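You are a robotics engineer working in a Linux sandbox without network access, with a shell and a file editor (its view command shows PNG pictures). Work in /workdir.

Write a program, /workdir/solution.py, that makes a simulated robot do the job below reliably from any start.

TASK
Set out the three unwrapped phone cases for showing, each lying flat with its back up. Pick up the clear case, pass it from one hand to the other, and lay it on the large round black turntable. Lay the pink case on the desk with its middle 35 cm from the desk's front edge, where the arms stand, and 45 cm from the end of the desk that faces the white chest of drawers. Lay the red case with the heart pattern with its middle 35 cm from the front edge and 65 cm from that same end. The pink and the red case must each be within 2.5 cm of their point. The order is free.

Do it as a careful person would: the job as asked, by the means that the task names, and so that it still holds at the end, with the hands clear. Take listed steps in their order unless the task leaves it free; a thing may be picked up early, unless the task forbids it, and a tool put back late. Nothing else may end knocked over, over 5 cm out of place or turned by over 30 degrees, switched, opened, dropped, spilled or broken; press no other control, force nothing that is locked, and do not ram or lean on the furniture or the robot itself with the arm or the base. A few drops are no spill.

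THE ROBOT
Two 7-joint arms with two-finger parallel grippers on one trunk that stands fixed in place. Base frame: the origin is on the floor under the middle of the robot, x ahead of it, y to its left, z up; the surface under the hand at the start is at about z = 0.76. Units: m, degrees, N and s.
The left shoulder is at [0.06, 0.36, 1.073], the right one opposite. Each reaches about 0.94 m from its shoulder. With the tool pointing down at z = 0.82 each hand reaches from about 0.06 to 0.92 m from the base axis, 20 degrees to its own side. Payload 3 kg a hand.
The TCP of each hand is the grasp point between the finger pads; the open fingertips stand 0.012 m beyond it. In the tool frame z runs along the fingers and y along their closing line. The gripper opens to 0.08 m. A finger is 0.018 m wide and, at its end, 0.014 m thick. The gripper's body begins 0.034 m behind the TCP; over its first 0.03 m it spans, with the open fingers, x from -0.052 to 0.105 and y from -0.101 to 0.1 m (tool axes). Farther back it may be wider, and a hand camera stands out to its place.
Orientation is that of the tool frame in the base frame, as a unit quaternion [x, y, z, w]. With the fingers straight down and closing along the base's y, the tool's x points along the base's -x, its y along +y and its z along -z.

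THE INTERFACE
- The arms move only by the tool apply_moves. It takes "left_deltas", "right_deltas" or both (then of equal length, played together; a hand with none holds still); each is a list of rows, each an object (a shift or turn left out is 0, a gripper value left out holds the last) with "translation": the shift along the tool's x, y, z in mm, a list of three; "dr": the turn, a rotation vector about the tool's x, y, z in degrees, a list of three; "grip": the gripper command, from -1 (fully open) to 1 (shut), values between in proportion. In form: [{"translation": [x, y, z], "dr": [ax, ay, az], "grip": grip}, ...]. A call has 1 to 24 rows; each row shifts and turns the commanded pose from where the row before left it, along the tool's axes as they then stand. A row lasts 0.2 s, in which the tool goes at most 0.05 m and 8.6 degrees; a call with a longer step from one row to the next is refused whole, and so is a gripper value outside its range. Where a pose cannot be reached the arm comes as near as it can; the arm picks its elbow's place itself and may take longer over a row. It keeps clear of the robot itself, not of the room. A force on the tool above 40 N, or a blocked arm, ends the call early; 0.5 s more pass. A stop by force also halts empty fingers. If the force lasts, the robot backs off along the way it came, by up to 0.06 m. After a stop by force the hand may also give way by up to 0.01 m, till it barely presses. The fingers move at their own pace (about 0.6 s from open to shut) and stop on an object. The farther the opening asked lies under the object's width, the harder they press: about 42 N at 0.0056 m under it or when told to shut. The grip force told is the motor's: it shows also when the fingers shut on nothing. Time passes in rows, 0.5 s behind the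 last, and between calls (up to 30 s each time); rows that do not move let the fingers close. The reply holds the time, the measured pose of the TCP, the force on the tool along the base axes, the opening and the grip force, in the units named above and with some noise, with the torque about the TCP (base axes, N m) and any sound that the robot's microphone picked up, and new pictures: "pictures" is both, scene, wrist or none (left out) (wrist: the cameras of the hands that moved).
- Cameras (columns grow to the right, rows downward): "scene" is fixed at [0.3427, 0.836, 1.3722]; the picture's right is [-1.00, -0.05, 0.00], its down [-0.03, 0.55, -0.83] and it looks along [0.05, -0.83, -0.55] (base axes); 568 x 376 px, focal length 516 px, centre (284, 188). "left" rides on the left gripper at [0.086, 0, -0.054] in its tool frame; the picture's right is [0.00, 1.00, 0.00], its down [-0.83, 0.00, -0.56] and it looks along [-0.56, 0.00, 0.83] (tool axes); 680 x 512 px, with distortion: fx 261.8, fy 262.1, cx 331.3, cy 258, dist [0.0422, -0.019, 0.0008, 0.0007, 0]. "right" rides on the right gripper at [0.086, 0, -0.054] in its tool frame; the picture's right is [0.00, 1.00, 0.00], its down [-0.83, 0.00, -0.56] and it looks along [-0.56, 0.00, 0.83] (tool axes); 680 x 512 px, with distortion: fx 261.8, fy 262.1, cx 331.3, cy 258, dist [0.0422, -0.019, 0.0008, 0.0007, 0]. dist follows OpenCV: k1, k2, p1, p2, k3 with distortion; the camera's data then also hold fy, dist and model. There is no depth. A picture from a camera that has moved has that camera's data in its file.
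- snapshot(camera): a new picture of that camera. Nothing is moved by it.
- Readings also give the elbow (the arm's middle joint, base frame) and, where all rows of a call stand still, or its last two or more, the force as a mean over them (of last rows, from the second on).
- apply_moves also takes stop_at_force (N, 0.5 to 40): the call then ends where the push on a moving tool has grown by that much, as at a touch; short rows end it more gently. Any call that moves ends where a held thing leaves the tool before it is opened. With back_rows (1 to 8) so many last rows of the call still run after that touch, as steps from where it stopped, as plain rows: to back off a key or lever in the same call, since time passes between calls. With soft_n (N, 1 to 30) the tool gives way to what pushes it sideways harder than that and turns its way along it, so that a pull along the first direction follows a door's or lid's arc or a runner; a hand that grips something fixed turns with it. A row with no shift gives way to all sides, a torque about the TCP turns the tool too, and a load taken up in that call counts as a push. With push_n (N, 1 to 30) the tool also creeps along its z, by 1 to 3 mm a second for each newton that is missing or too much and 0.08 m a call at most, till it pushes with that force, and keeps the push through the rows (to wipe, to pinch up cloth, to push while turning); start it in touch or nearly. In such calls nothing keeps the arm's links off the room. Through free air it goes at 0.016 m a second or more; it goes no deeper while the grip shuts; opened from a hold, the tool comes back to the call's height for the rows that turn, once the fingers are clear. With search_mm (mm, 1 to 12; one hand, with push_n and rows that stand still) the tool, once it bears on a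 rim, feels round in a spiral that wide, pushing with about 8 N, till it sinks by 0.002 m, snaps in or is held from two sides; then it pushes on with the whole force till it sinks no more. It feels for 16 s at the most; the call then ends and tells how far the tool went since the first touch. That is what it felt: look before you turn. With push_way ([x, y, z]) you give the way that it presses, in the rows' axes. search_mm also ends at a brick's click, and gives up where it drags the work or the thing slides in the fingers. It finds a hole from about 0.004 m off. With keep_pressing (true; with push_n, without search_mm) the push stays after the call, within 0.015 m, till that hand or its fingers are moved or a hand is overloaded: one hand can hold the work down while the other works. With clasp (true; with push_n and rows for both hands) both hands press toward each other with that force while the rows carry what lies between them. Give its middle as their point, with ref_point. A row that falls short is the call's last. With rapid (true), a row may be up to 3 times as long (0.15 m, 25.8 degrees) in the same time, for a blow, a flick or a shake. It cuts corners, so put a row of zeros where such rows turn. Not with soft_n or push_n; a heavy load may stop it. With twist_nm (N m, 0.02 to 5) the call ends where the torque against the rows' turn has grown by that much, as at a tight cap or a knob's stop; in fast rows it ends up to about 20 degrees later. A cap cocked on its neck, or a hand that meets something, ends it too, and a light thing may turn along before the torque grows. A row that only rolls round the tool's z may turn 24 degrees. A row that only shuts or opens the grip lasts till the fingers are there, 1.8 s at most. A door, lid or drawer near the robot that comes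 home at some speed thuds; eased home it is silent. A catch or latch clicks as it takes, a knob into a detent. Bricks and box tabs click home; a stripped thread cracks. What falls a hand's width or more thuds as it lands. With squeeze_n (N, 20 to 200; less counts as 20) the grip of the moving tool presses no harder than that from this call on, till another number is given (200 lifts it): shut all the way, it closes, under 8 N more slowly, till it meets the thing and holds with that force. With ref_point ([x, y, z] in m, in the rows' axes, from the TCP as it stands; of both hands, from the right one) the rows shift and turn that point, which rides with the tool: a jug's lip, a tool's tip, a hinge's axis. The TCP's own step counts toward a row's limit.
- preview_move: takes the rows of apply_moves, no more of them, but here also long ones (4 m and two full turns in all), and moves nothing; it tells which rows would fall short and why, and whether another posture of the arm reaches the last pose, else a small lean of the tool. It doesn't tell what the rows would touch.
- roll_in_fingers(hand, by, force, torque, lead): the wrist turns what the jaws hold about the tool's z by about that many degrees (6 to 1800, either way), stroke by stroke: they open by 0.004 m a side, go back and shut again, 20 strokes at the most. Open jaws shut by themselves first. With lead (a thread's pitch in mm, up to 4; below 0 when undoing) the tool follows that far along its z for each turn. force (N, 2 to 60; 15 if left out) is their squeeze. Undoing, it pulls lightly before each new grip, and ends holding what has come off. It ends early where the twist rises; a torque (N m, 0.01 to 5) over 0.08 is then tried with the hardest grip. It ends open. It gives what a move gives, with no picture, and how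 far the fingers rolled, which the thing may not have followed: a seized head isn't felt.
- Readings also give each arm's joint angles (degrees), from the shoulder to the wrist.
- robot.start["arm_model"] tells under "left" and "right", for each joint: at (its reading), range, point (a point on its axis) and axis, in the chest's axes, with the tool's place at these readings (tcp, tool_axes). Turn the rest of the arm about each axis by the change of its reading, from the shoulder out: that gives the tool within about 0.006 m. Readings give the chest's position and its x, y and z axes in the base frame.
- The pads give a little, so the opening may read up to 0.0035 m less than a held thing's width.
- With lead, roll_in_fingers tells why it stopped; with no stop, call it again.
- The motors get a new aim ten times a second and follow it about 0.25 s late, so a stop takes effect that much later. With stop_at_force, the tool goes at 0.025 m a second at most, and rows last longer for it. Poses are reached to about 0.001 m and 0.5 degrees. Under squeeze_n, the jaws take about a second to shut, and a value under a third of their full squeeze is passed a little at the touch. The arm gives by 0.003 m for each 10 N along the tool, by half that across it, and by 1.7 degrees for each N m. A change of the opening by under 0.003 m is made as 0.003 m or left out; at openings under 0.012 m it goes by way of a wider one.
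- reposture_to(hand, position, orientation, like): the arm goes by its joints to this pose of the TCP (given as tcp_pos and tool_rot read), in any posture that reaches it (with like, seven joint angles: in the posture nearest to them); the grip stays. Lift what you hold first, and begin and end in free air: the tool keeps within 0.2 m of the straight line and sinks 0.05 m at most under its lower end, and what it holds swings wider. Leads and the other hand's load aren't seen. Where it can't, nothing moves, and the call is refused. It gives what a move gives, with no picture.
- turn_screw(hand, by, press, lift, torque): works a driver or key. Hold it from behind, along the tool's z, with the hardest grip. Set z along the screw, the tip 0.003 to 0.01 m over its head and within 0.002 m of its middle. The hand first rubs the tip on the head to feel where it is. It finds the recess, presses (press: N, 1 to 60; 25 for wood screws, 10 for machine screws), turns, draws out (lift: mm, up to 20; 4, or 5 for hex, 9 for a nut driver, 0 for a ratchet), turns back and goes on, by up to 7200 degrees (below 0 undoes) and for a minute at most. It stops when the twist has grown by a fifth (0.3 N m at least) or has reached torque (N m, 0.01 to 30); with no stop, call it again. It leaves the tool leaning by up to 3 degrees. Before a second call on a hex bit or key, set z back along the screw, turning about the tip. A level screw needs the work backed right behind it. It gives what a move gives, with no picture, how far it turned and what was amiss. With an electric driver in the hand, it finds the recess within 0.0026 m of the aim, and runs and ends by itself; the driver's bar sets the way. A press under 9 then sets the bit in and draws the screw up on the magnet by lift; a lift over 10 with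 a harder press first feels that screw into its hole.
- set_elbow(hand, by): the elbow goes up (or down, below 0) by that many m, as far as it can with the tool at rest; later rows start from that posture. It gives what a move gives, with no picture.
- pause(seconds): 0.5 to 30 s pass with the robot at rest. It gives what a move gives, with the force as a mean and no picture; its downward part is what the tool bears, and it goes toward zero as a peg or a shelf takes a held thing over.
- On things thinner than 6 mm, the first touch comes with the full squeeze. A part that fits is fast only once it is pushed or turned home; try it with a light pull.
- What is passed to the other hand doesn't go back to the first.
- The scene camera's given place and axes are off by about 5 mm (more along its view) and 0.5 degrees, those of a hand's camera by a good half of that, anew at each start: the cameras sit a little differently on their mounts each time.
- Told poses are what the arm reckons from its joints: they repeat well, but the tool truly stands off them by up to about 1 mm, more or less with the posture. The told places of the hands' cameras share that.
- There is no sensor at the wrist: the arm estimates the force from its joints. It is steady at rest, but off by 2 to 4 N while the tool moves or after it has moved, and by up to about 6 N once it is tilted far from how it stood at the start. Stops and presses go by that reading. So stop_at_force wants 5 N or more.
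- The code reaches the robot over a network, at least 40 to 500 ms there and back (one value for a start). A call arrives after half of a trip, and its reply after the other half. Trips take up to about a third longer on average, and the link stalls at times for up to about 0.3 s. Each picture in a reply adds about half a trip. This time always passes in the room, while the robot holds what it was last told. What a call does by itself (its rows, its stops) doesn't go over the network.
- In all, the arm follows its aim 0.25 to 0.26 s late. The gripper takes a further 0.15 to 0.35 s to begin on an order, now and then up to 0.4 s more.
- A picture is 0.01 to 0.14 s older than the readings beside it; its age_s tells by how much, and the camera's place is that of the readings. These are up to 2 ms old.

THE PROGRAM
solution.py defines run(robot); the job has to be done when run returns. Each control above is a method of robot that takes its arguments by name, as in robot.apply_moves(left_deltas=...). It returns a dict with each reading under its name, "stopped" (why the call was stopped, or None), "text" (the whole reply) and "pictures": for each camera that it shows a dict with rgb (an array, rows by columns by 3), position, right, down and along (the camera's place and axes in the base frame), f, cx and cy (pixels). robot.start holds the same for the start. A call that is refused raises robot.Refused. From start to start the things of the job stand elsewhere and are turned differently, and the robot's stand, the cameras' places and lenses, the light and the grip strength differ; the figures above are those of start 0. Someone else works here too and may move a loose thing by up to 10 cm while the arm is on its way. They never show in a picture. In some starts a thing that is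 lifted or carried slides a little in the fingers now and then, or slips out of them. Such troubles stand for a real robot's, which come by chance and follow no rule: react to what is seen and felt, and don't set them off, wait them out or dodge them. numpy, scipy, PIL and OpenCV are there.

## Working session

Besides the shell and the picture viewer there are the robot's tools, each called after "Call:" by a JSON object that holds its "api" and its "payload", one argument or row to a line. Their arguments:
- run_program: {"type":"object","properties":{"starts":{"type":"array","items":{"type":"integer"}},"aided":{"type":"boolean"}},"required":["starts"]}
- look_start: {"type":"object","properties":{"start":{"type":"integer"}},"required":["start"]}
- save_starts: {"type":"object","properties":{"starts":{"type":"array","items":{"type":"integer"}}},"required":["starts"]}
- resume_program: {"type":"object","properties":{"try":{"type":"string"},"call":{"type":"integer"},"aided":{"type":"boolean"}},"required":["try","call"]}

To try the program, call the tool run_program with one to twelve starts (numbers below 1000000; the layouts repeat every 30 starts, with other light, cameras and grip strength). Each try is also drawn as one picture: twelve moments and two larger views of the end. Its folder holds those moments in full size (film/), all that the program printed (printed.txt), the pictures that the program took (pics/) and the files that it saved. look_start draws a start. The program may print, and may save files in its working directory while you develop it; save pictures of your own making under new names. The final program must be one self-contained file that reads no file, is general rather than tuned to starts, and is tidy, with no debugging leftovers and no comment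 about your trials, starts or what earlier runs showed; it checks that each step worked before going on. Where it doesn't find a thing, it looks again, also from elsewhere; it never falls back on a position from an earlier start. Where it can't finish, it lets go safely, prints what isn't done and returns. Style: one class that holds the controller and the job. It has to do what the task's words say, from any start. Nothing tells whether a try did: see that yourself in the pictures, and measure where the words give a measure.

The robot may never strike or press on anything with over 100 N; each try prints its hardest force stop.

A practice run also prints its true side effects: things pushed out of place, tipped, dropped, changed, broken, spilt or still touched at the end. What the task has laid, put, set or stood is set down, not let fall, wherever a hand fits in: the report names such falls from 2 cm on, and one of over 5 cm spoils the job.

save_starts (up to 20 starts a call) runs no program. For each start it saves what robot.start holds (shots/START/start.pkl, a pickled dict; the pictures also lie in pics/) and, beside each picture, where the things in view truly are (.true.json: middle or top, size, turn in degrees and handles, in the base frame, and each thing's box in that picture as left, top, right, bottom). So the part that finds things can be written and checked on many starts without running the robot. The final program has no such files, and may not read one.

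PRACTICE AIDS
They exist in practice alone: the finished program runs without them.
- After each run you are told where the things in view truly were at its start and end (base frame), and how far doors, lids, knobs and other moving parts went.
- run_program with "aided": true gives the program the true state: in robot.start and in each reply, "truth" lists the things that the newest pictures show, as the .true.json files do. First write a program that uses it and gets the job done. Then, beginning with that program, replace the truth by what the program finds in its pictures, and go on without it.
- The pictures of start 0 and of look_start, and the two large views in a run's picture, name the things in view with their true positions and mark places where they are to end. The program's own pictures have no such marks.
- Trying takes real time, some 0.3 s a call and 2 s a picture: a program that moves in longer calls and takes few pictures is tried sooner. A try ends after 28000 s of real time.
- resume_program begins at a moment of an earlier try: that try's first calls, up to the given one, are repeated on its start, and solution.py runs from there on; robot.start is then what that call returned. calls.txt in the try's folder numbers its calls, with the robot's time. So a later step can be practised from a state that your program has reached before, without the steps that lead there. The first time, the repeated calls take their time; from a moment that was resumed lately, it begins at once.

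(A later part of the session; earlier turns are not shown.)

```bash
cd /workdir && cp dev/final.py solution.py && wc -l solution.py && python3 -c "import ast;ast.parse(open('solution.py').read())" && cat solution.py
```

```text
800 solution.py
"""Sets out the three phone cases, backs up: the clear one on the turntable, by way of both hands,
and the pink and the red one on their points of the desk.

A case is wider than the jaws open, so it is lifted by the bridge between its camera hole and its
end: one finger goes into the hole, the other stays outside. The hand cameras find a case by
fitting its outline and its hole to the steps of colour in a picture.

A pose is a pair (position, axes), with the axes as columns. The pose of a case has its origin in
the middle of its rim, x towards the camera hole and z out of its back. Units: m, degrees, N.
"""
import cv2
import numpy as np
from scipy.spatial.transform import Rotation

X, Y, UP = np.eye(3)
SPOKES = np.array([(np.cos(a), np.sin(a), 0.0) for a in np.radians(np.arange(0, 360, 15))])

# The job: metres from the desk's front edge and from its end by the chest of drawers.
NAMES = ("clear", "pink", "red")
POINTS = {"pink": (0.35, 0.45), "red": (0.35, 0.65)}
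TOLERANCE = {"clear": 0.04, "pink": 0.012, "red": 0.012}
TRIES = 7

# The things.
DESK = 0.760
PLATTER = DESK + 0.039
PLATTER_RADIUS = 0.0825
CASE_HALF = np.array([0.0745, 0.043])
CASE_HEIGHT = 0.012
HOLE = np.array([0.052, -0.0055])
HOLE_HALF = np.array([0.00725, 0.0125])

# How they look: the step in (log R/G, log B/G, log light) from the ground to the case's back, how
# far that step may stray, and the (inset, height) profile of the edge that makes it.
OUTER_WALL = [(0.0, 0.0), (0.0, 0.007), (0.0015, 0.0102), (0.005, 0.012)]
CLEAR_BACK = [(0.0057, 0.011)]
HOLE_WALL = [(0.0, 0.012), (0.0, 0.011)]
LOOKS = {
    "pink": ((0.63, 0.32, 0.0), (0.2, 0.2, 2.0), OUTER_WALL),
    "red": ((0.85, -0.13, 0.0), (0.25, 0.25, 2.5), OUTER_WALL),
    "clear": ((-0.018, 0.032, 0.0), (0.035, 0.035, 0.8), CLEAR_BACK),
    "clear on white": ((-0.01, 0.004, -0.06), (0.25, 0.15, 0.4), OUTER_WALL),
    "clear on black": ((0.0, 0.0, 0.5), (0.15, 0.15, 0.2), CLEAR_BACK),
}

# The robot.
SIGN = {"left": 1, "right": -1}
OTHER = {"left": "right", "right": "left"}
SHOULDER = np.array([0.06, 0.36])
CAMERA = np.array([0.086, 0.0, -0.054])
CAMERA_TILT = 34.0
FULL_OPENING = 0.08
# Edges of a dark finger pad in the tool frame, with y counted from the pad's face.
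PAD_EDGES = np.array([
    [(0.0084, 0.0010, 0.0096), (0.0084, 0.0080, 0.0096)],
    [(0.0084, 0.0093, 0.0076), (0.0084, 0.0093, -0.0064)],
    [(0.0064, 0.0082, -0.0055), (-0.0076, 0.0082, -0.0055)],
    [(-0.0087, 0.0075, -0.0055), (-0.0087, 0.0020, -0.0055)],
])
FACING_POSTURE = [35, 15, -13, 138, 97, 58, -58]
LOOKOUTS = [("right", (0.47, -0.22, 1.1)), ("left", (0.47, 0.22, 1.1)), ("right", (0.6, -0.3, 1.1)),
            ("left", (0.6, 0.1, 1.1)), ("right", (0.42, -0.05, 1.1)), ("left", (0.5, 0.42, 1.1))]

# The grips.
ENTRY_OPENING = 0.022
BRIDGE_OPENING = 0.0118
BRIDGE_HELD = 0.0127
RELEASE_OPENING = 0.019
TAKING_OPENING = 0.056
ENTRY_LEAN = 20.0
BRIDGE = np.array([0.067, -0.0055, 0.0145])
CORNER = np.array([-0.073, 0.037, 0.006])


def unit(vector):
    return vector / np.linalg.norm(vector)


def wrap(angle):
    return (angle + 180) % 360 - 180


def bearing(vector):
    return np.degrees(np.arctan2(vector[1], vector[0]))


def turn(axis, angle):
    return Rotation.from_rotvec(np.radians(angle) * np.asarray(axis, float)).as_matrix()


def sloped(heading, slope=0.0):
    """Axes of a case whose hole end points along the heading and dips by the slope."""
    return turn(UP, heading) @ turn(Y, slope)


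def tool_axes(along, closing):
    return np.column_stack([np.cross(closing, along), closing, along])


def compose(outer, inner):
    return outer[0] + outer[1] @ inner[0], outer[1] @ inner[1]


def inverse(pose):
    return -pose[1].T @ pose[0], pose[1].T


def shifted(pose, shift):
    return pose[0] + shift, pose[1]


def placed(point, target, axes):
    """The pose with these axes that brings a point of its own frame to the target."""
    return target - axes @ point, axes


def distance(a, b):
    """How far two poses are apart, in metres and in degrees."""
    return np.linalg.norm(a[0] - b[0]), np.degrees(Rotation.from_matrix(a[1].T @ b[1]).magnitude())


def near(a, b, metres, degrees):
    return bool(np.all(np.less(distance(a, b), (metres, degrees))))


def box_edges(half, corner, count):
    """Points on the straight sides of a rounded rectangle, and their outward normals."""
    normals = np.array([[1.0, 0.0], [0.0, 1.0], [-1.0, 0.0], [0.0, -1.0]])
    along = np.linspace(-1, 1, count)[:, None]
    points = [normal * half + along * np.abs(normal[::-1]) * (half - corner) for normal in normals]
    return np.concatenate(points), np.repeat(normals, count, axis=0)


def lattice(span, count):
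    steps = [np.linspace(-reach, reach, count) for reach in span]
    return np.stack(np.meshgrid(*steps), -1).reshape(-1, len(span))


def climb(score, start, span):
    """Coarse-to-fine search for the best score(trials, spacing) within the span of the start."""
    best, span = np.array(start, float), np.array(span, float)
    while span[0] > 0.0003:
        trials = best + lattice(span, 7)
        best = trials[score(trials, span[0] / 3).argmax()]
        span /= 2.5
    return best


class CaseDisplay:
    """The controller and the job."""

    def __init__(self, robot):
        self.robot = robot
        self.state = robot.start
        self.mount = {hand: CAMERA for hand in SIGN}
        self.desk = None
        self.turntable = None
        self.cases = {}
        self.looks = {name: name for name in NAMES}
        self.held = None
        self.passed = False
        self.attempt = 0
        self.choice = None
        self.fell_short = []

    # ---- Moving ----

    def pose(self, hand):
        axes = Rotation.from_quat(self.state[f"{hand}_tool_rot"]).as_matrix()
        return np.array(self.state[f"{hand}_tcp_pos"], float), axes

    def opening(self, hand):
        return self.state[f"{hand}_gripper_width"]

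    def rows(self, hand, path, step, angle):
        """Cuts a path of tool poses into rows of at most that step and angle."""
        rows = []
        for (start, axes), (end, end_axes) in zip([self.pose(hand)] + path, path):
            rotation = Rotation.from_matrix(axes.T @ end_axes).as_rotvec(degrees=True)
            count = int(max(np.linalg.norm(end - start) / step, np.linalg.norm(rotation) / angle)) + 1
            for k in range(count):
                now = axes @ Rotation.from_rotvec(rotation * k / count, degrees=True).as_matrix()
                rows.append({"translation": (1000 * now.T @ (end - start) / count).tolist(),
                             "dr": (rotation / count).tolist()})
        return rows

    def apply(self, hand, rows, **options):
        self.state = self.robot.apply_moves(**{f"{hand}_deltas": rows}, **options)
        return self.state["stopped"]

    def move(self, hand, *path, step=0.04, angle=8.0):
        """Follows the path through free air and makes sure that the tool got there."""
        rows = self.rows(hand, list(path), step, angle)
        for first in range(0, len(rows), 24):
            stop = self.apply(hand, rows[first:first + 24])
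            if stop:
                raise RuntimeError(stop)
        if not near(self.pose(hand), path[-1], 0.005, 3.0):
            self.fell_short.append(self.choice)
            raise RuntimeError(f"the {hand} hand fell short of its aim")

    def feel(self, hand, pose, force=5.0, step=0.0015):
        """Goes slowly towards the pose until it touches something; tells whether it did."""
        return bool(self.apply(hand, self.rows(hand, [pose], step, 8.0)[:24], stop_at_force=force))

    def rise(self, hand, height, step=0.04):
        lift = height - self.pose(hand)[0][2]
        if lift > 0.002:
            self.apply(hand, self.rows(hand, [shifted(self.pose(hand), lift * UP)], step, 8.0))

    def withdraw(self, hand):
        """Draws the fingers straight back, if they are down among the things."""
        position, axes = self.pose(hand)
        if position[2] < DESK + 0.13:
            self.apply(hand, self.rows(hand, [(position - 0.04 * axes[:, 2], axes)], 0.009, 8.0))

    def jaws(self, hand, opening):
        self.apply(hand, [{"grip": 1 - 2 * opening / FULL_OPENING}])
        return self.opening(hand)

    def in_reach(self, hand, path):
        reply = self.robot.preview_move(**{f"{hand}_deltas": self.rows(hand, path, 10.0, 400.0)})
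        return "every row is in reach" in reply["text"]

    @staticmethod
    def posture(hand, pose):
        """Rough joint angles of the elbow-up posture for a tool that points down."""
        sign = SIGN[hand]
        azimuth = bearing(pose[0][:2] - SHOULDER * (1, sign))
        roll = wrap(sign * (bearing(pose[1][:, 1]) - 90 - azimuth) + 45) - 45
        return [-sign * azimuth, 10, 0, 140, 0, 35, roll]

    def travel(self, hand, pose, posture=None):
        """Takes an empty hand to the pose by its joints, well above the desk."""
        if near(self.pose(hand), pose, 0.002, 1.0):
            return
        self.rise(hand, 0.98)
        self.state = self.robot.reposture_to(
            hand=hand, position=pose[0].tolist(),
            orientation=Rotation.from_matrix(pose[1]).as_quat().tolist(),
            like=[float(joint) for joint in posture or self.posture(hand, pose)])
        if self.state["stopped"] or not near(self.pose(hand), pose, 0.01, 5.0):
            raise RuntimeError(f"the {hand} arm did not get through")

    def park(self, hand):
        self.travel(hand, (np.array([0.52, 0.42 * SIGN[hand], 1.08]), tool_axes(-UP, Y)))

    # ---- Seeing ----

    def look(self, hand):
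        self.apply(hand, [{"translation": [0, 0, 0]}], pictures="wrist")
        return self.view(hand)

    def look_from(self, hand, position, ahead=False):
        """Takes a picture with the camera pointing straight down, or ahead and down."""
        self.park(OTHER[hand])
        self.travel(hand, (np.array(position), tool_axes(-UP, Y) @ turn(Y, 0 if ahead else CAMERA_TILT)))
        return self.look(hand)

    def view(self, hand):
        """The newest picture of that hand as log colours, with the hand itself blanked out."""
        picture = self.state["pictures"][hand]
        position, axes = self.pose(hand)
        view = dict(picture, position=position + axes @ self.mount[hand],
                    axes=np.column_stack([picture["right"], picture["down"], picture["along"]]))
        red, green, blue = cv2.split(np.log(picture["rgb"].astype(np.float32) + 12))
        light = (red + green + blue) / 3
        colour = cv2.GaussianBlur(cv2.merge([red - green, blue - green, light]), (0, 0), 1.0)
        finger = np.array([(x, y + self.opening(hand) / 2, z) for x in (-0.011, 0.012)
                           for y, z in [(-0.001, 0.013), (0.016, 0.013), (0.0, -0.034), (0.026, -0.034)]])
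        body = np.array([(x, y, -0.034) for x in (-0.01, 0.019) for y in (-0.08, 0.0, 0.08)])
        for part in (finger, finger * (1, -1, 1), body):
            outline = cv2.convexHull(self.pixels(view, position + part @ axes.T)).astype(np.int32)
            cv2.fillConvexPoly(colour, outline, (np.nan,) * 3)
        colour[max(outline[..., 1].min(), 0) + 15:] = np.nan
        return dict(view, colour=colour, light=light)

    @staticmethod
    def pixels(view, points):
        x, y, depth = np.moveaxis((points - view["position"]) @ view["axes"], -1, 0)
        x, y = x / np.maximum(depth, 1e-4), y / np.maximum(depth, 1e-4)
        k1, k2, p1, p2, k3 = view["dist"]
        square = np.minimum(x * x + y * y, 3.0)
        gain = 1 + square * (k1 + square * (k2 + square * k3))
        column = view["cx"] + view["f"] * (x * gain + 2 * p1 * x * y + p2 * (square + 2 * x * x))
        row = view["cy"] + view["fy"] * (y * gain + p1 * (square + 2 * y * y) + 2 * p2 * x * y)
        return np.clip(np.stack([column, row], -1), -5000, 5000).astype(np.float32)

    @staticmethod
    def sample(image, pixels):
        values = cv2.remap(image, pixels.reshape(len(pixels), -1, 2), None, cv2.INTER_LINEAR,
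                           borderValue=(np.nan,) * 4)
        return values.reshape(pixels.shape[:-1] + image.shape[2:])

    def steps(self, view, image, inside, outside):
        return (self.sample(image, self.pixels(view, inside))
                - self.sample(image, self.pixels(view, outside)))

    def top_view(self, view, image, height, cell=0.0025):
        """The picture as a map of the level plane at that height, and the place of each cell."""
        xs, ys = np.arange(0.05, 1.0, cell), np.arange(-0.85, 0.7, cell)
        places = np.stack(np.broadcast_arrays(xs[:, None], ys, height), -1)
        return self.sample(image, self.pixels(view, places)), places

    def measure_camera(self, hand, view):
        """Finds where the camera sits on its mount from the outline of the finger pads."""
        position, axes = self.pose(hand)
        light = cv2.GaussianBlur(view["light"], (0, 0), 0.7)
        ends = PAD_EDGES + Y * self.opening(hand) / 2
        ends = np.concatenate([ends, ends[:, ::-1] * (1, -1, 1)])
        points = ends[:, :1] + (ends[:, 1:] - ends[:, :1]) * np.linspace(0, 1, 8)[:, None]

        def score(shifts, _spacing=None):
            pixels = self.pixels(view, position + (points - shifts[:, None, None]) @ axes.T)
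            along = pixels[:, :, -1:] - pixels[:, :, :1]
            along /= np.linalg.norm(along, axis=-1, keepdims=True)
            across = along[..., ::-1] * np.float32([1.2, -1.2])
            steps = self.sample(light, pixels + across) - self.sample(light, pixels - across)
            return np.nan_to_num(np.tanh(steps / 0.8)).mean(axis=(1, 2))

        trials = lattice([0.011] * 3, 27)
        shift = climb(score, trials[score(trials).argmax()], [0.001] * 3)
        if score(shift[None])[0] < 0.4:
            return False
        self.mount[hand] = self.mount[hand] + shift
        return True

    def measure_desk(self, view):
        """Finds the desk's corner between the front edge and the end by the chest of drawers."""
        top, places = self.top_view(view, view["colour"], DESK)
        below = (np.abs(places - view["position"])[..., :2] < (0.1, 0.2)).all(-1)
        bare = (np.abs(top - np.nanmedian(top[below], axis=0)) < (0.12, 0.12, 0.8)).all(-1)
        bare = cv2.morphologyEx(bare.astype(np.uint8), cv2.MORPH_OPEN, np.ones((5, 5), np.uint8))

        def border(region, axis):
            """Where the largest bare patch of the region begins along that axis of the map."""
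            _, labels, stats, _ = cv2.connectedComponentsWithStats(bare * region, connectivity=4)
            patch = labels == np.argmax(stats[:, cv2.CC_STAT_AREA] * (np.arange(len(stats)) > 0))
            patch, seen, where = (np.swapaxes(a, 0, axis) for a in (patch, np.isfinite(top[..., 0]), places))
            first, lines = patch.argmax(0), np.arange(patch.shape[1])
            return ((where[first, lines] + where[first - 1, lines]) / 2)[(first > 3) & seen[first - 3, lines]]
< truncated lines 344-495 >
...f hand not in measured and self.measure_camera(hand, view):
                measured.add(hand)
                view = self.view(hand)
            if self.desk is None and hand == "right":
                self.measure_desk(view)
            for name in NAMES:
                case = None if name in self.cases else self.search(view, name)
                if case is not None:
                    self.cases[name] = case
            if len(measured) == 2 and self.desk is not None and len(self.cases) == 3:
                break
        if self.desk is None:
            raise RuntimeError("the desk's edges were not found")
        for hand, y in (("right", -0.25), ("right", -0.05), ("right", -0.42), ("left", 0.2)):
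            if self.measure_turntable(self.look_from(hand, (0.6, y, 1.03), ahead=True)):
                return
        raise RuntimeError("the turntable was not found")

    # ---- Handling ----

    @staticmethod
    def bridge_grip(side):
        """The tool's pose on a case held by its bridge; the side tells which finger is in the hole."""
        return BRIDGE, tool_axes(-UP, -side * X)

    @staticmethod
    def corner_grip():
        """The tool's pose on a case held by the faces of a corner at its lower end."""
        return CORNER, tool_axes(X, UP)

    @staticmethod
    def entry(case, side):
        """Gives the tool's pose for a place of the finger's heel over the hole and a lean."""
        heel = np.array([0.0, side * (ENTRY_OPENING / 2 + 0.014), 0.012])

        def tool(drag, height, lean):
            spot = np.array([HOLE[0] - 0.0015 - drag, HOLE[1], CASE_HEIGHT + height])
            return compose(case, placed(heel, spot, turn(Y, -lean) @ tool_axes(-UP, -side * X)))

        return tool

    @staticmethod
    def lifted(case, stop):
        """The case just above where it lies, and no lower than its next stop."""
        return shifted(case, max(0.03, stop[0][2] - case[0][2]) * UP)

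    def carry_path(self, hand, grip, start, stops):
        """Tool poses that take a case through the stops, turning the way that the wrist allows."""
        path = []
        for (position, axes), stop in zip([start] + stops, stops):
            before, after = (self.posture(hand, compose(pose, grip)) for pose in ((position, axes), stop))
            yaw = SIGN[hand] * (after[6] - before[6] - after[0] + before[0])
            rest = Rotation.from_matrix(axes.T @ turn(UP, -yaw) @ stop[1]).as_rotvec()
            for part in np.linspace(0, 1, int(abs(yaw) // 45) + 2)[1:]:
                turned = turn(UP, yaw * part) @ axes @ Rotation.from_rotvec(rest * part).as_matrix()
                path.append(compose((position + part * (stop[0] - position), turned), grip))
        return path

    def approach(self, hands, case, stops):
        """Brings a hand over the case that can both take it and carry it through the stops."""
        def awkwardness(choice):
            hand, side = choice
            wrist = (case[0] - 0.025 * case[1][:, 0])[:2] - SHOULDER * (1, SIGN[hand])
            grip = self.bridge_grip(side)
            rolls = [self.posture(hand, compose(pose, grip))[6] for pose in (case, stops[0])]
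            twist = max(120, *(abs(roll + 45) for roll in rolls)) + side * SIGN[hand] / 2
            return self.fell_short.count(choice), np.linalg.norm(wrist) < 0.34, hands.index(hand), twist

        lifted = self.lifted(case, stops[0])
        for hand, side in sorted([(hand, side) for hand in hands for side in (1, -1)], key=awkwardness):
            tool, grip = self.entry(case, side), self.bridge_grip(side)
            self.choice = hand, side
            self.park(OTHER[hand])
            try:
                self.travel(hand, tool(0, 0.18, 0))
            except self.robot.Refused:
                continue
            path = [tool(0, 0.11, 0), tool(0, 0, ENTRY_LEAN), tool(0.01, 0, ENTRY_LEAN),
                    compose(case, grip), compose(lifted, grip)]
            if self.in_reach(hand, path + self.carry_path(hand, grip, lifted, stops)):
                return self.choice
        return None

    def grip_bridge(self, hand, tool, case):
        """Wedges the leaning finger into the hole, rights it, and closes on the bridge."""
        self.move(hand, tool(0, 0.003, ENTRY_LEAN), step=0.012)
        if not self.feel(hand, tool(0, -0.010, ENTRY_LEAN)):
            raise RuntimeError("the finger did not meet it")
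        height = self.pose(hand)[0][2] - tool(0, 0, ENTRY_LEAN)[0][2] + 0.0011
        path = [tool(0, height, ENTRY_LEAN)]
        path += [tool(0.01 + 0.0008 * k, height, ENTRY_LEAN * (1 - k / 5)) for k in range(6)]
        self.move(hand, *path, step=0.003, angle=4.1)
        bottom = case[0][2] + BRIDGE[2]
        self.feel(hand, (np.append(path[-1][0][:2], bottom), path[-1][1]))
        if self.pose(hand)[0][2] > bottom + 0.004:
            raise RuntimeError("the finger did not go into its hole")
        if not BRIDGE_HELD < self.jaws(hand, BRIDGE_OPENING) < 0.016:
            self.jaws(hand, RELEASE_OPENING)
            raise RuntimeError("the jaws did not catch it")

    def pick(self, name, hands, stops):
        """Picks a case up by its bridge and carries it through the stops.

        Gives the hand and its grip, or None if none of the hands can reach.
        """
        expected, look = self.cases[name], self.looks[name]
        choice = self.approach(hands, expected, stops)
        if choice is None:
            return None
        hand, side = choice
        self.jaws(hand, ENTRY_OPENING)
        other_view = self.attempt % 3
        self.move(hand, self.entry(expected, side)(0.02 * other_view, 0.11 + 0.015 * other_view, 0))
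        case = self.search(self.look(hand), look, expected[0], 0.02, least=0.45)
        if case is None or not near(case, expected, 0.025, 12.0):
            raise RuntimeError("it is not where it was seen before")
        tool, grip = self.entry(case, side), self.bridge_grip(side)
        self.move(hand, tool(0, 0.05, 0), tool(0, 0.04, ENTRY_LEAN), tool(0, 0.028, ENTRY_LEAN),
                  step=0.025, angle=4.1)
        # From so near, the hand's shadow may hide the edges, so later attempts go by touch alone.
        if self.attempt < 3 and look == name:
            again, quality = self.fit(self.look(hand), look, case)
            if quality < 0.12 or not near(again, case, 0.004, 3.0):
                raise RuntimeError("it is no longer under the finger")
        self.grip_bridge(hand, tool, case)

        origin = compose(self.pose(hand), inverse(grip))
        self.held = hand, lambda: self.set_down(hand, grip, origin)
        lifted = self.lifted(origin, stops[0])
        self.move(hand, compose(lifted, grip), step=0.01)
        self.move(hand, *self.carry_path(hand, grip, lifted, stops), step=0.03)
        self.check_hold(hand)
        return hand, grip

    def holds(self, hand):
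        return self.state[f"{hand}_grasp_force"] > 5 and self.opening(hand) > 0.008

    def check_hold(self, hand):
        if not self.holds(hand):
            raise RuntimeError("it slipped from the fingers")

    def set_down(self, hand, grip, goal):
        """Takes a case that is held by its bridge to the goal, lowers it and draws the finger out."""
        case, above = compose(self.pose(hand), inverse(grip)), shifted(goal, 0.03 * UP)
        if not near(case, above, 0.01, 3.0):
            self.move(hand, *self.carry_path(hand, grip, case, [above]), step=0.03)
        self.move(hand, compose(shifted(goal, 0.012 * UP), grip), step=0.01)
        self.feel(hand, compose(goal, grip), force=6.0, step=0.004)
        self.jaws(hand, RELEASE_OPENING)
        self.held = None
        self.withdraw(hand)

    def lay(self, name, hands, goal):
        """Picks a case up with one of these hands and lays it at the goal."""
        taken = self.pick(name, hands, [shifted(goal, 0.03 * UP)])
        if taken is None:
            raise RuntimeError("it is out of reach")
        self.set_down(*taken, goal)
        self.cases[name] = goal

    def pass_clear_case(self):
        """The left hand picks the clear case up, and the right one takes it over by a corner."""
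        below = np.array([(self.desk[0] + 0.33 * self.desk[1][:, 0])[0], 0.0, DESK]), sloped(90)
        offered = below[0] + 0.07 * UP, sloped(90, 28)
        if self.pick("clear", ["left"], [shifted(below, 0.03 * UP), offered]) is None:
            self.lay("clear", ["right"], below)
            raise RuntimeError("it had to be brought within reach of the left hand")
        along, _, back = offered[1].T
        taking = shifted(compose(offered, self.corner_grip()), 0.004 * back)
        self.travel("right", shifted(taking, 0.08 * UP - 0.1 * along), FACING_POSTURE)
        self.jaws("right", TAKING_OPENING)
        self.move("right", shifted(taking, -0.05 * along))
        self.check_hold("left")
        self.move("right", taking, step=0.012)
        if not 0.009 < self.jaws("right", 0.0) < 0.014:
            self.jaws("right", TAKING_OPENING)
            raise RuntimeError("the right hand missed it")
        self.jaws("left", RELEASE_OPENING)
        self.held = "right", lambda: self.lower_by_corner(below, (16, 9))
        self.passed = True
        self.cases["clear"] = below
        self.withdraw("left")
        self.move("left", shifted(self.pose("left"), 0.06 * UP + 0.04 * Y))
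        self.park("left")
        self.check_hold("right")

    def lower_by_corner(self, goal, slopes):
        """Rests the far end of the case at the goal, then lets its corner down on the lower finger.

        The hand tips up while the case sinks from the one slope to the other.
        """
        far_end, corner = CASE_HALF[0] * X, np.array([-CASE_HALF[0], CORNER[1], 0.0])
        heading = bearing(goal[1][:, 0])

        def tilted(slope):
            return placed(far_end, goal[0] + goal[1] @ far_end, sloped(heading, slope))

        def under_corner(slope, pitch):
            position, axes = tilted(slope)
            pad = np.array([0.0, -FULL_OPENING / 2, corner[0] - CORNER[0]])
            return placed(pad, position + axes @ corner, sloped(heading, pitch) @ self.corner_grip()[1])

        self.move("right", shifted(compose(tilted(27), self.corner_grip()), 0.003 * UP), step=0.008)
        self.jaws("right", FULL_OPENING / 2)
        self.jaws("right", FULL_OPENING)
        self.held = None
        self.move("right", under_corner(slopes[0], 33), under_corner(slopes[1], 55), step=0.005, angle=3.0)
        self.feel("right", shifted(under_corner(0, 55), -0.008 * UP), force=6.0, step=0.003)
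        self.move("right", shifted(self.pose("right"), 0.022 * goal[1] @ unit(corner)), step=0.004)
        self.rise("right", goal[0][2] + 0.08, step=0.015)

    def lay_clear_case(self):
        """Passes the clear case and lays it on the turntable; once passed, it stays with the right hand."""
        if self.passed:
            if not self.is_placed("clear"):
                self.lay("clear", ["right"], self.goal("clear"))
            return
        self.pass_clear_case()
        # The held corner is to overhang the platter, so that the finger under it can get out.
        axes = sloped(42)
        overhang = 0.019 * axes @ unit(CORNER * (1, 1, 0))
        over = compose((self.turntable + overhang + 0.065 * UP, axes @ turn(Y, 27)), self.corner_grip())
        self.move("right", shifted(self.pose("right"), 0.02 * UP), over, step=0.03)
        self.measure_turntable(self.look("right"))
        self.check_hold("right")
        self.lower_by_corner((self.turntable + overhang, axes), (7, 4))
        self.cases["clear"] = self.turntable, axes

    def let_go(self):
        """Sets down whatever is still held and takes both hands away from the desk."""
        holder, put_back = self.held or (None, None)
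        for hand in sorted(SIGN, key=lambda hand: hand == holder):
            if hand == holder and self.holds(hand):
                try:
                    put_back()
                except (RuntimeError, self.robot.Refused):
                    self.jaws(hand, RELEASE_OPENING)
            self.withdraw(hand)
            self.park(hand)
        self.held = None

    # ---- The job ----

    def goal(self, name):
        if name == "clear":
            return self.turntable, sloped(180)
        return compose(self.desk, (np.array([*POINTS[name], 0.0]), np.eye(3)))

    def is_placed(self, name):
        return distance(self.cases[name], self.goal(name))[0] < TOLERANCE[name]

    def is_done(self, name):
        """Looks whether that case lies where it belongs, back up."""
        return self.find(name) and self.is_placed(name)

    def is_blocked(self, name):
        """Whether another case lies where that one belongs."""
        position, axes = self.goal(name)
        rim = box_edges(CASE_HALF, 0.0, 8)[0] @ np.eye(2, 3)
        others = [case[0] + rim @ case[1].T for other, case in self.cases.items() if other != name]
        return any((np.abs((points - position) @ axes)[:, :2] < CASE_HALF + 0.015).all(1).any()
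                   for points in others)

    def set_out(self, name):
        """Takes one case to its place, beginning anew after each setback; tells whether it is there."""
        self.fell_short = []
        for attempt in range(TRIES):
            self.attempt = attempt
            try:
                if (attempt or name not in self.cases) and not self.find(name):
                    print(f"The {name} case is nowhere to be seen lying back up.")
                    return False
                if name == "clear":
                    self.lay_clear_case()
                else:
                    hands = ["left", "right"] if self.cases[name][0][1] > 0 else ["right", "left"]
                    self.lay(name, hands, self.goal(name))
                if self.is_done(name):
                    return True
                print(f"The {name} case does not lie right yet.")
            except (RuntimeError, self.robot.Refused) as setback:
                print(f"The {name} case: {setback}.")
                self.let_go()
        return False

    def run(self):
        done, waiting = set(), list(NAMES)
        try:
            self.survey()
            for _ in range(3):
                while waiting:
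                    name = min(waiting, key=self.is_blocked)
                    waiting.remove(name)
                    if self.set_out(name):
                        done.add(name)
                waiting = [name for name in NAMES if name in done and not self.is_done(name)]
                done.difference_update(waiting)
                if not waiting:
                    break
            self.let_go()
        except (RuntimeError, self.robot.Refused) as problem:
            print(f"Stopped: {problem}.")
        undone = [name for name in NAMES if name not in done]
        print(f"Not set out: {', '.join(undone)}." if undone else "All three cases are set out.")


def run(robot):
    CaseDisplay(robot).run()
```

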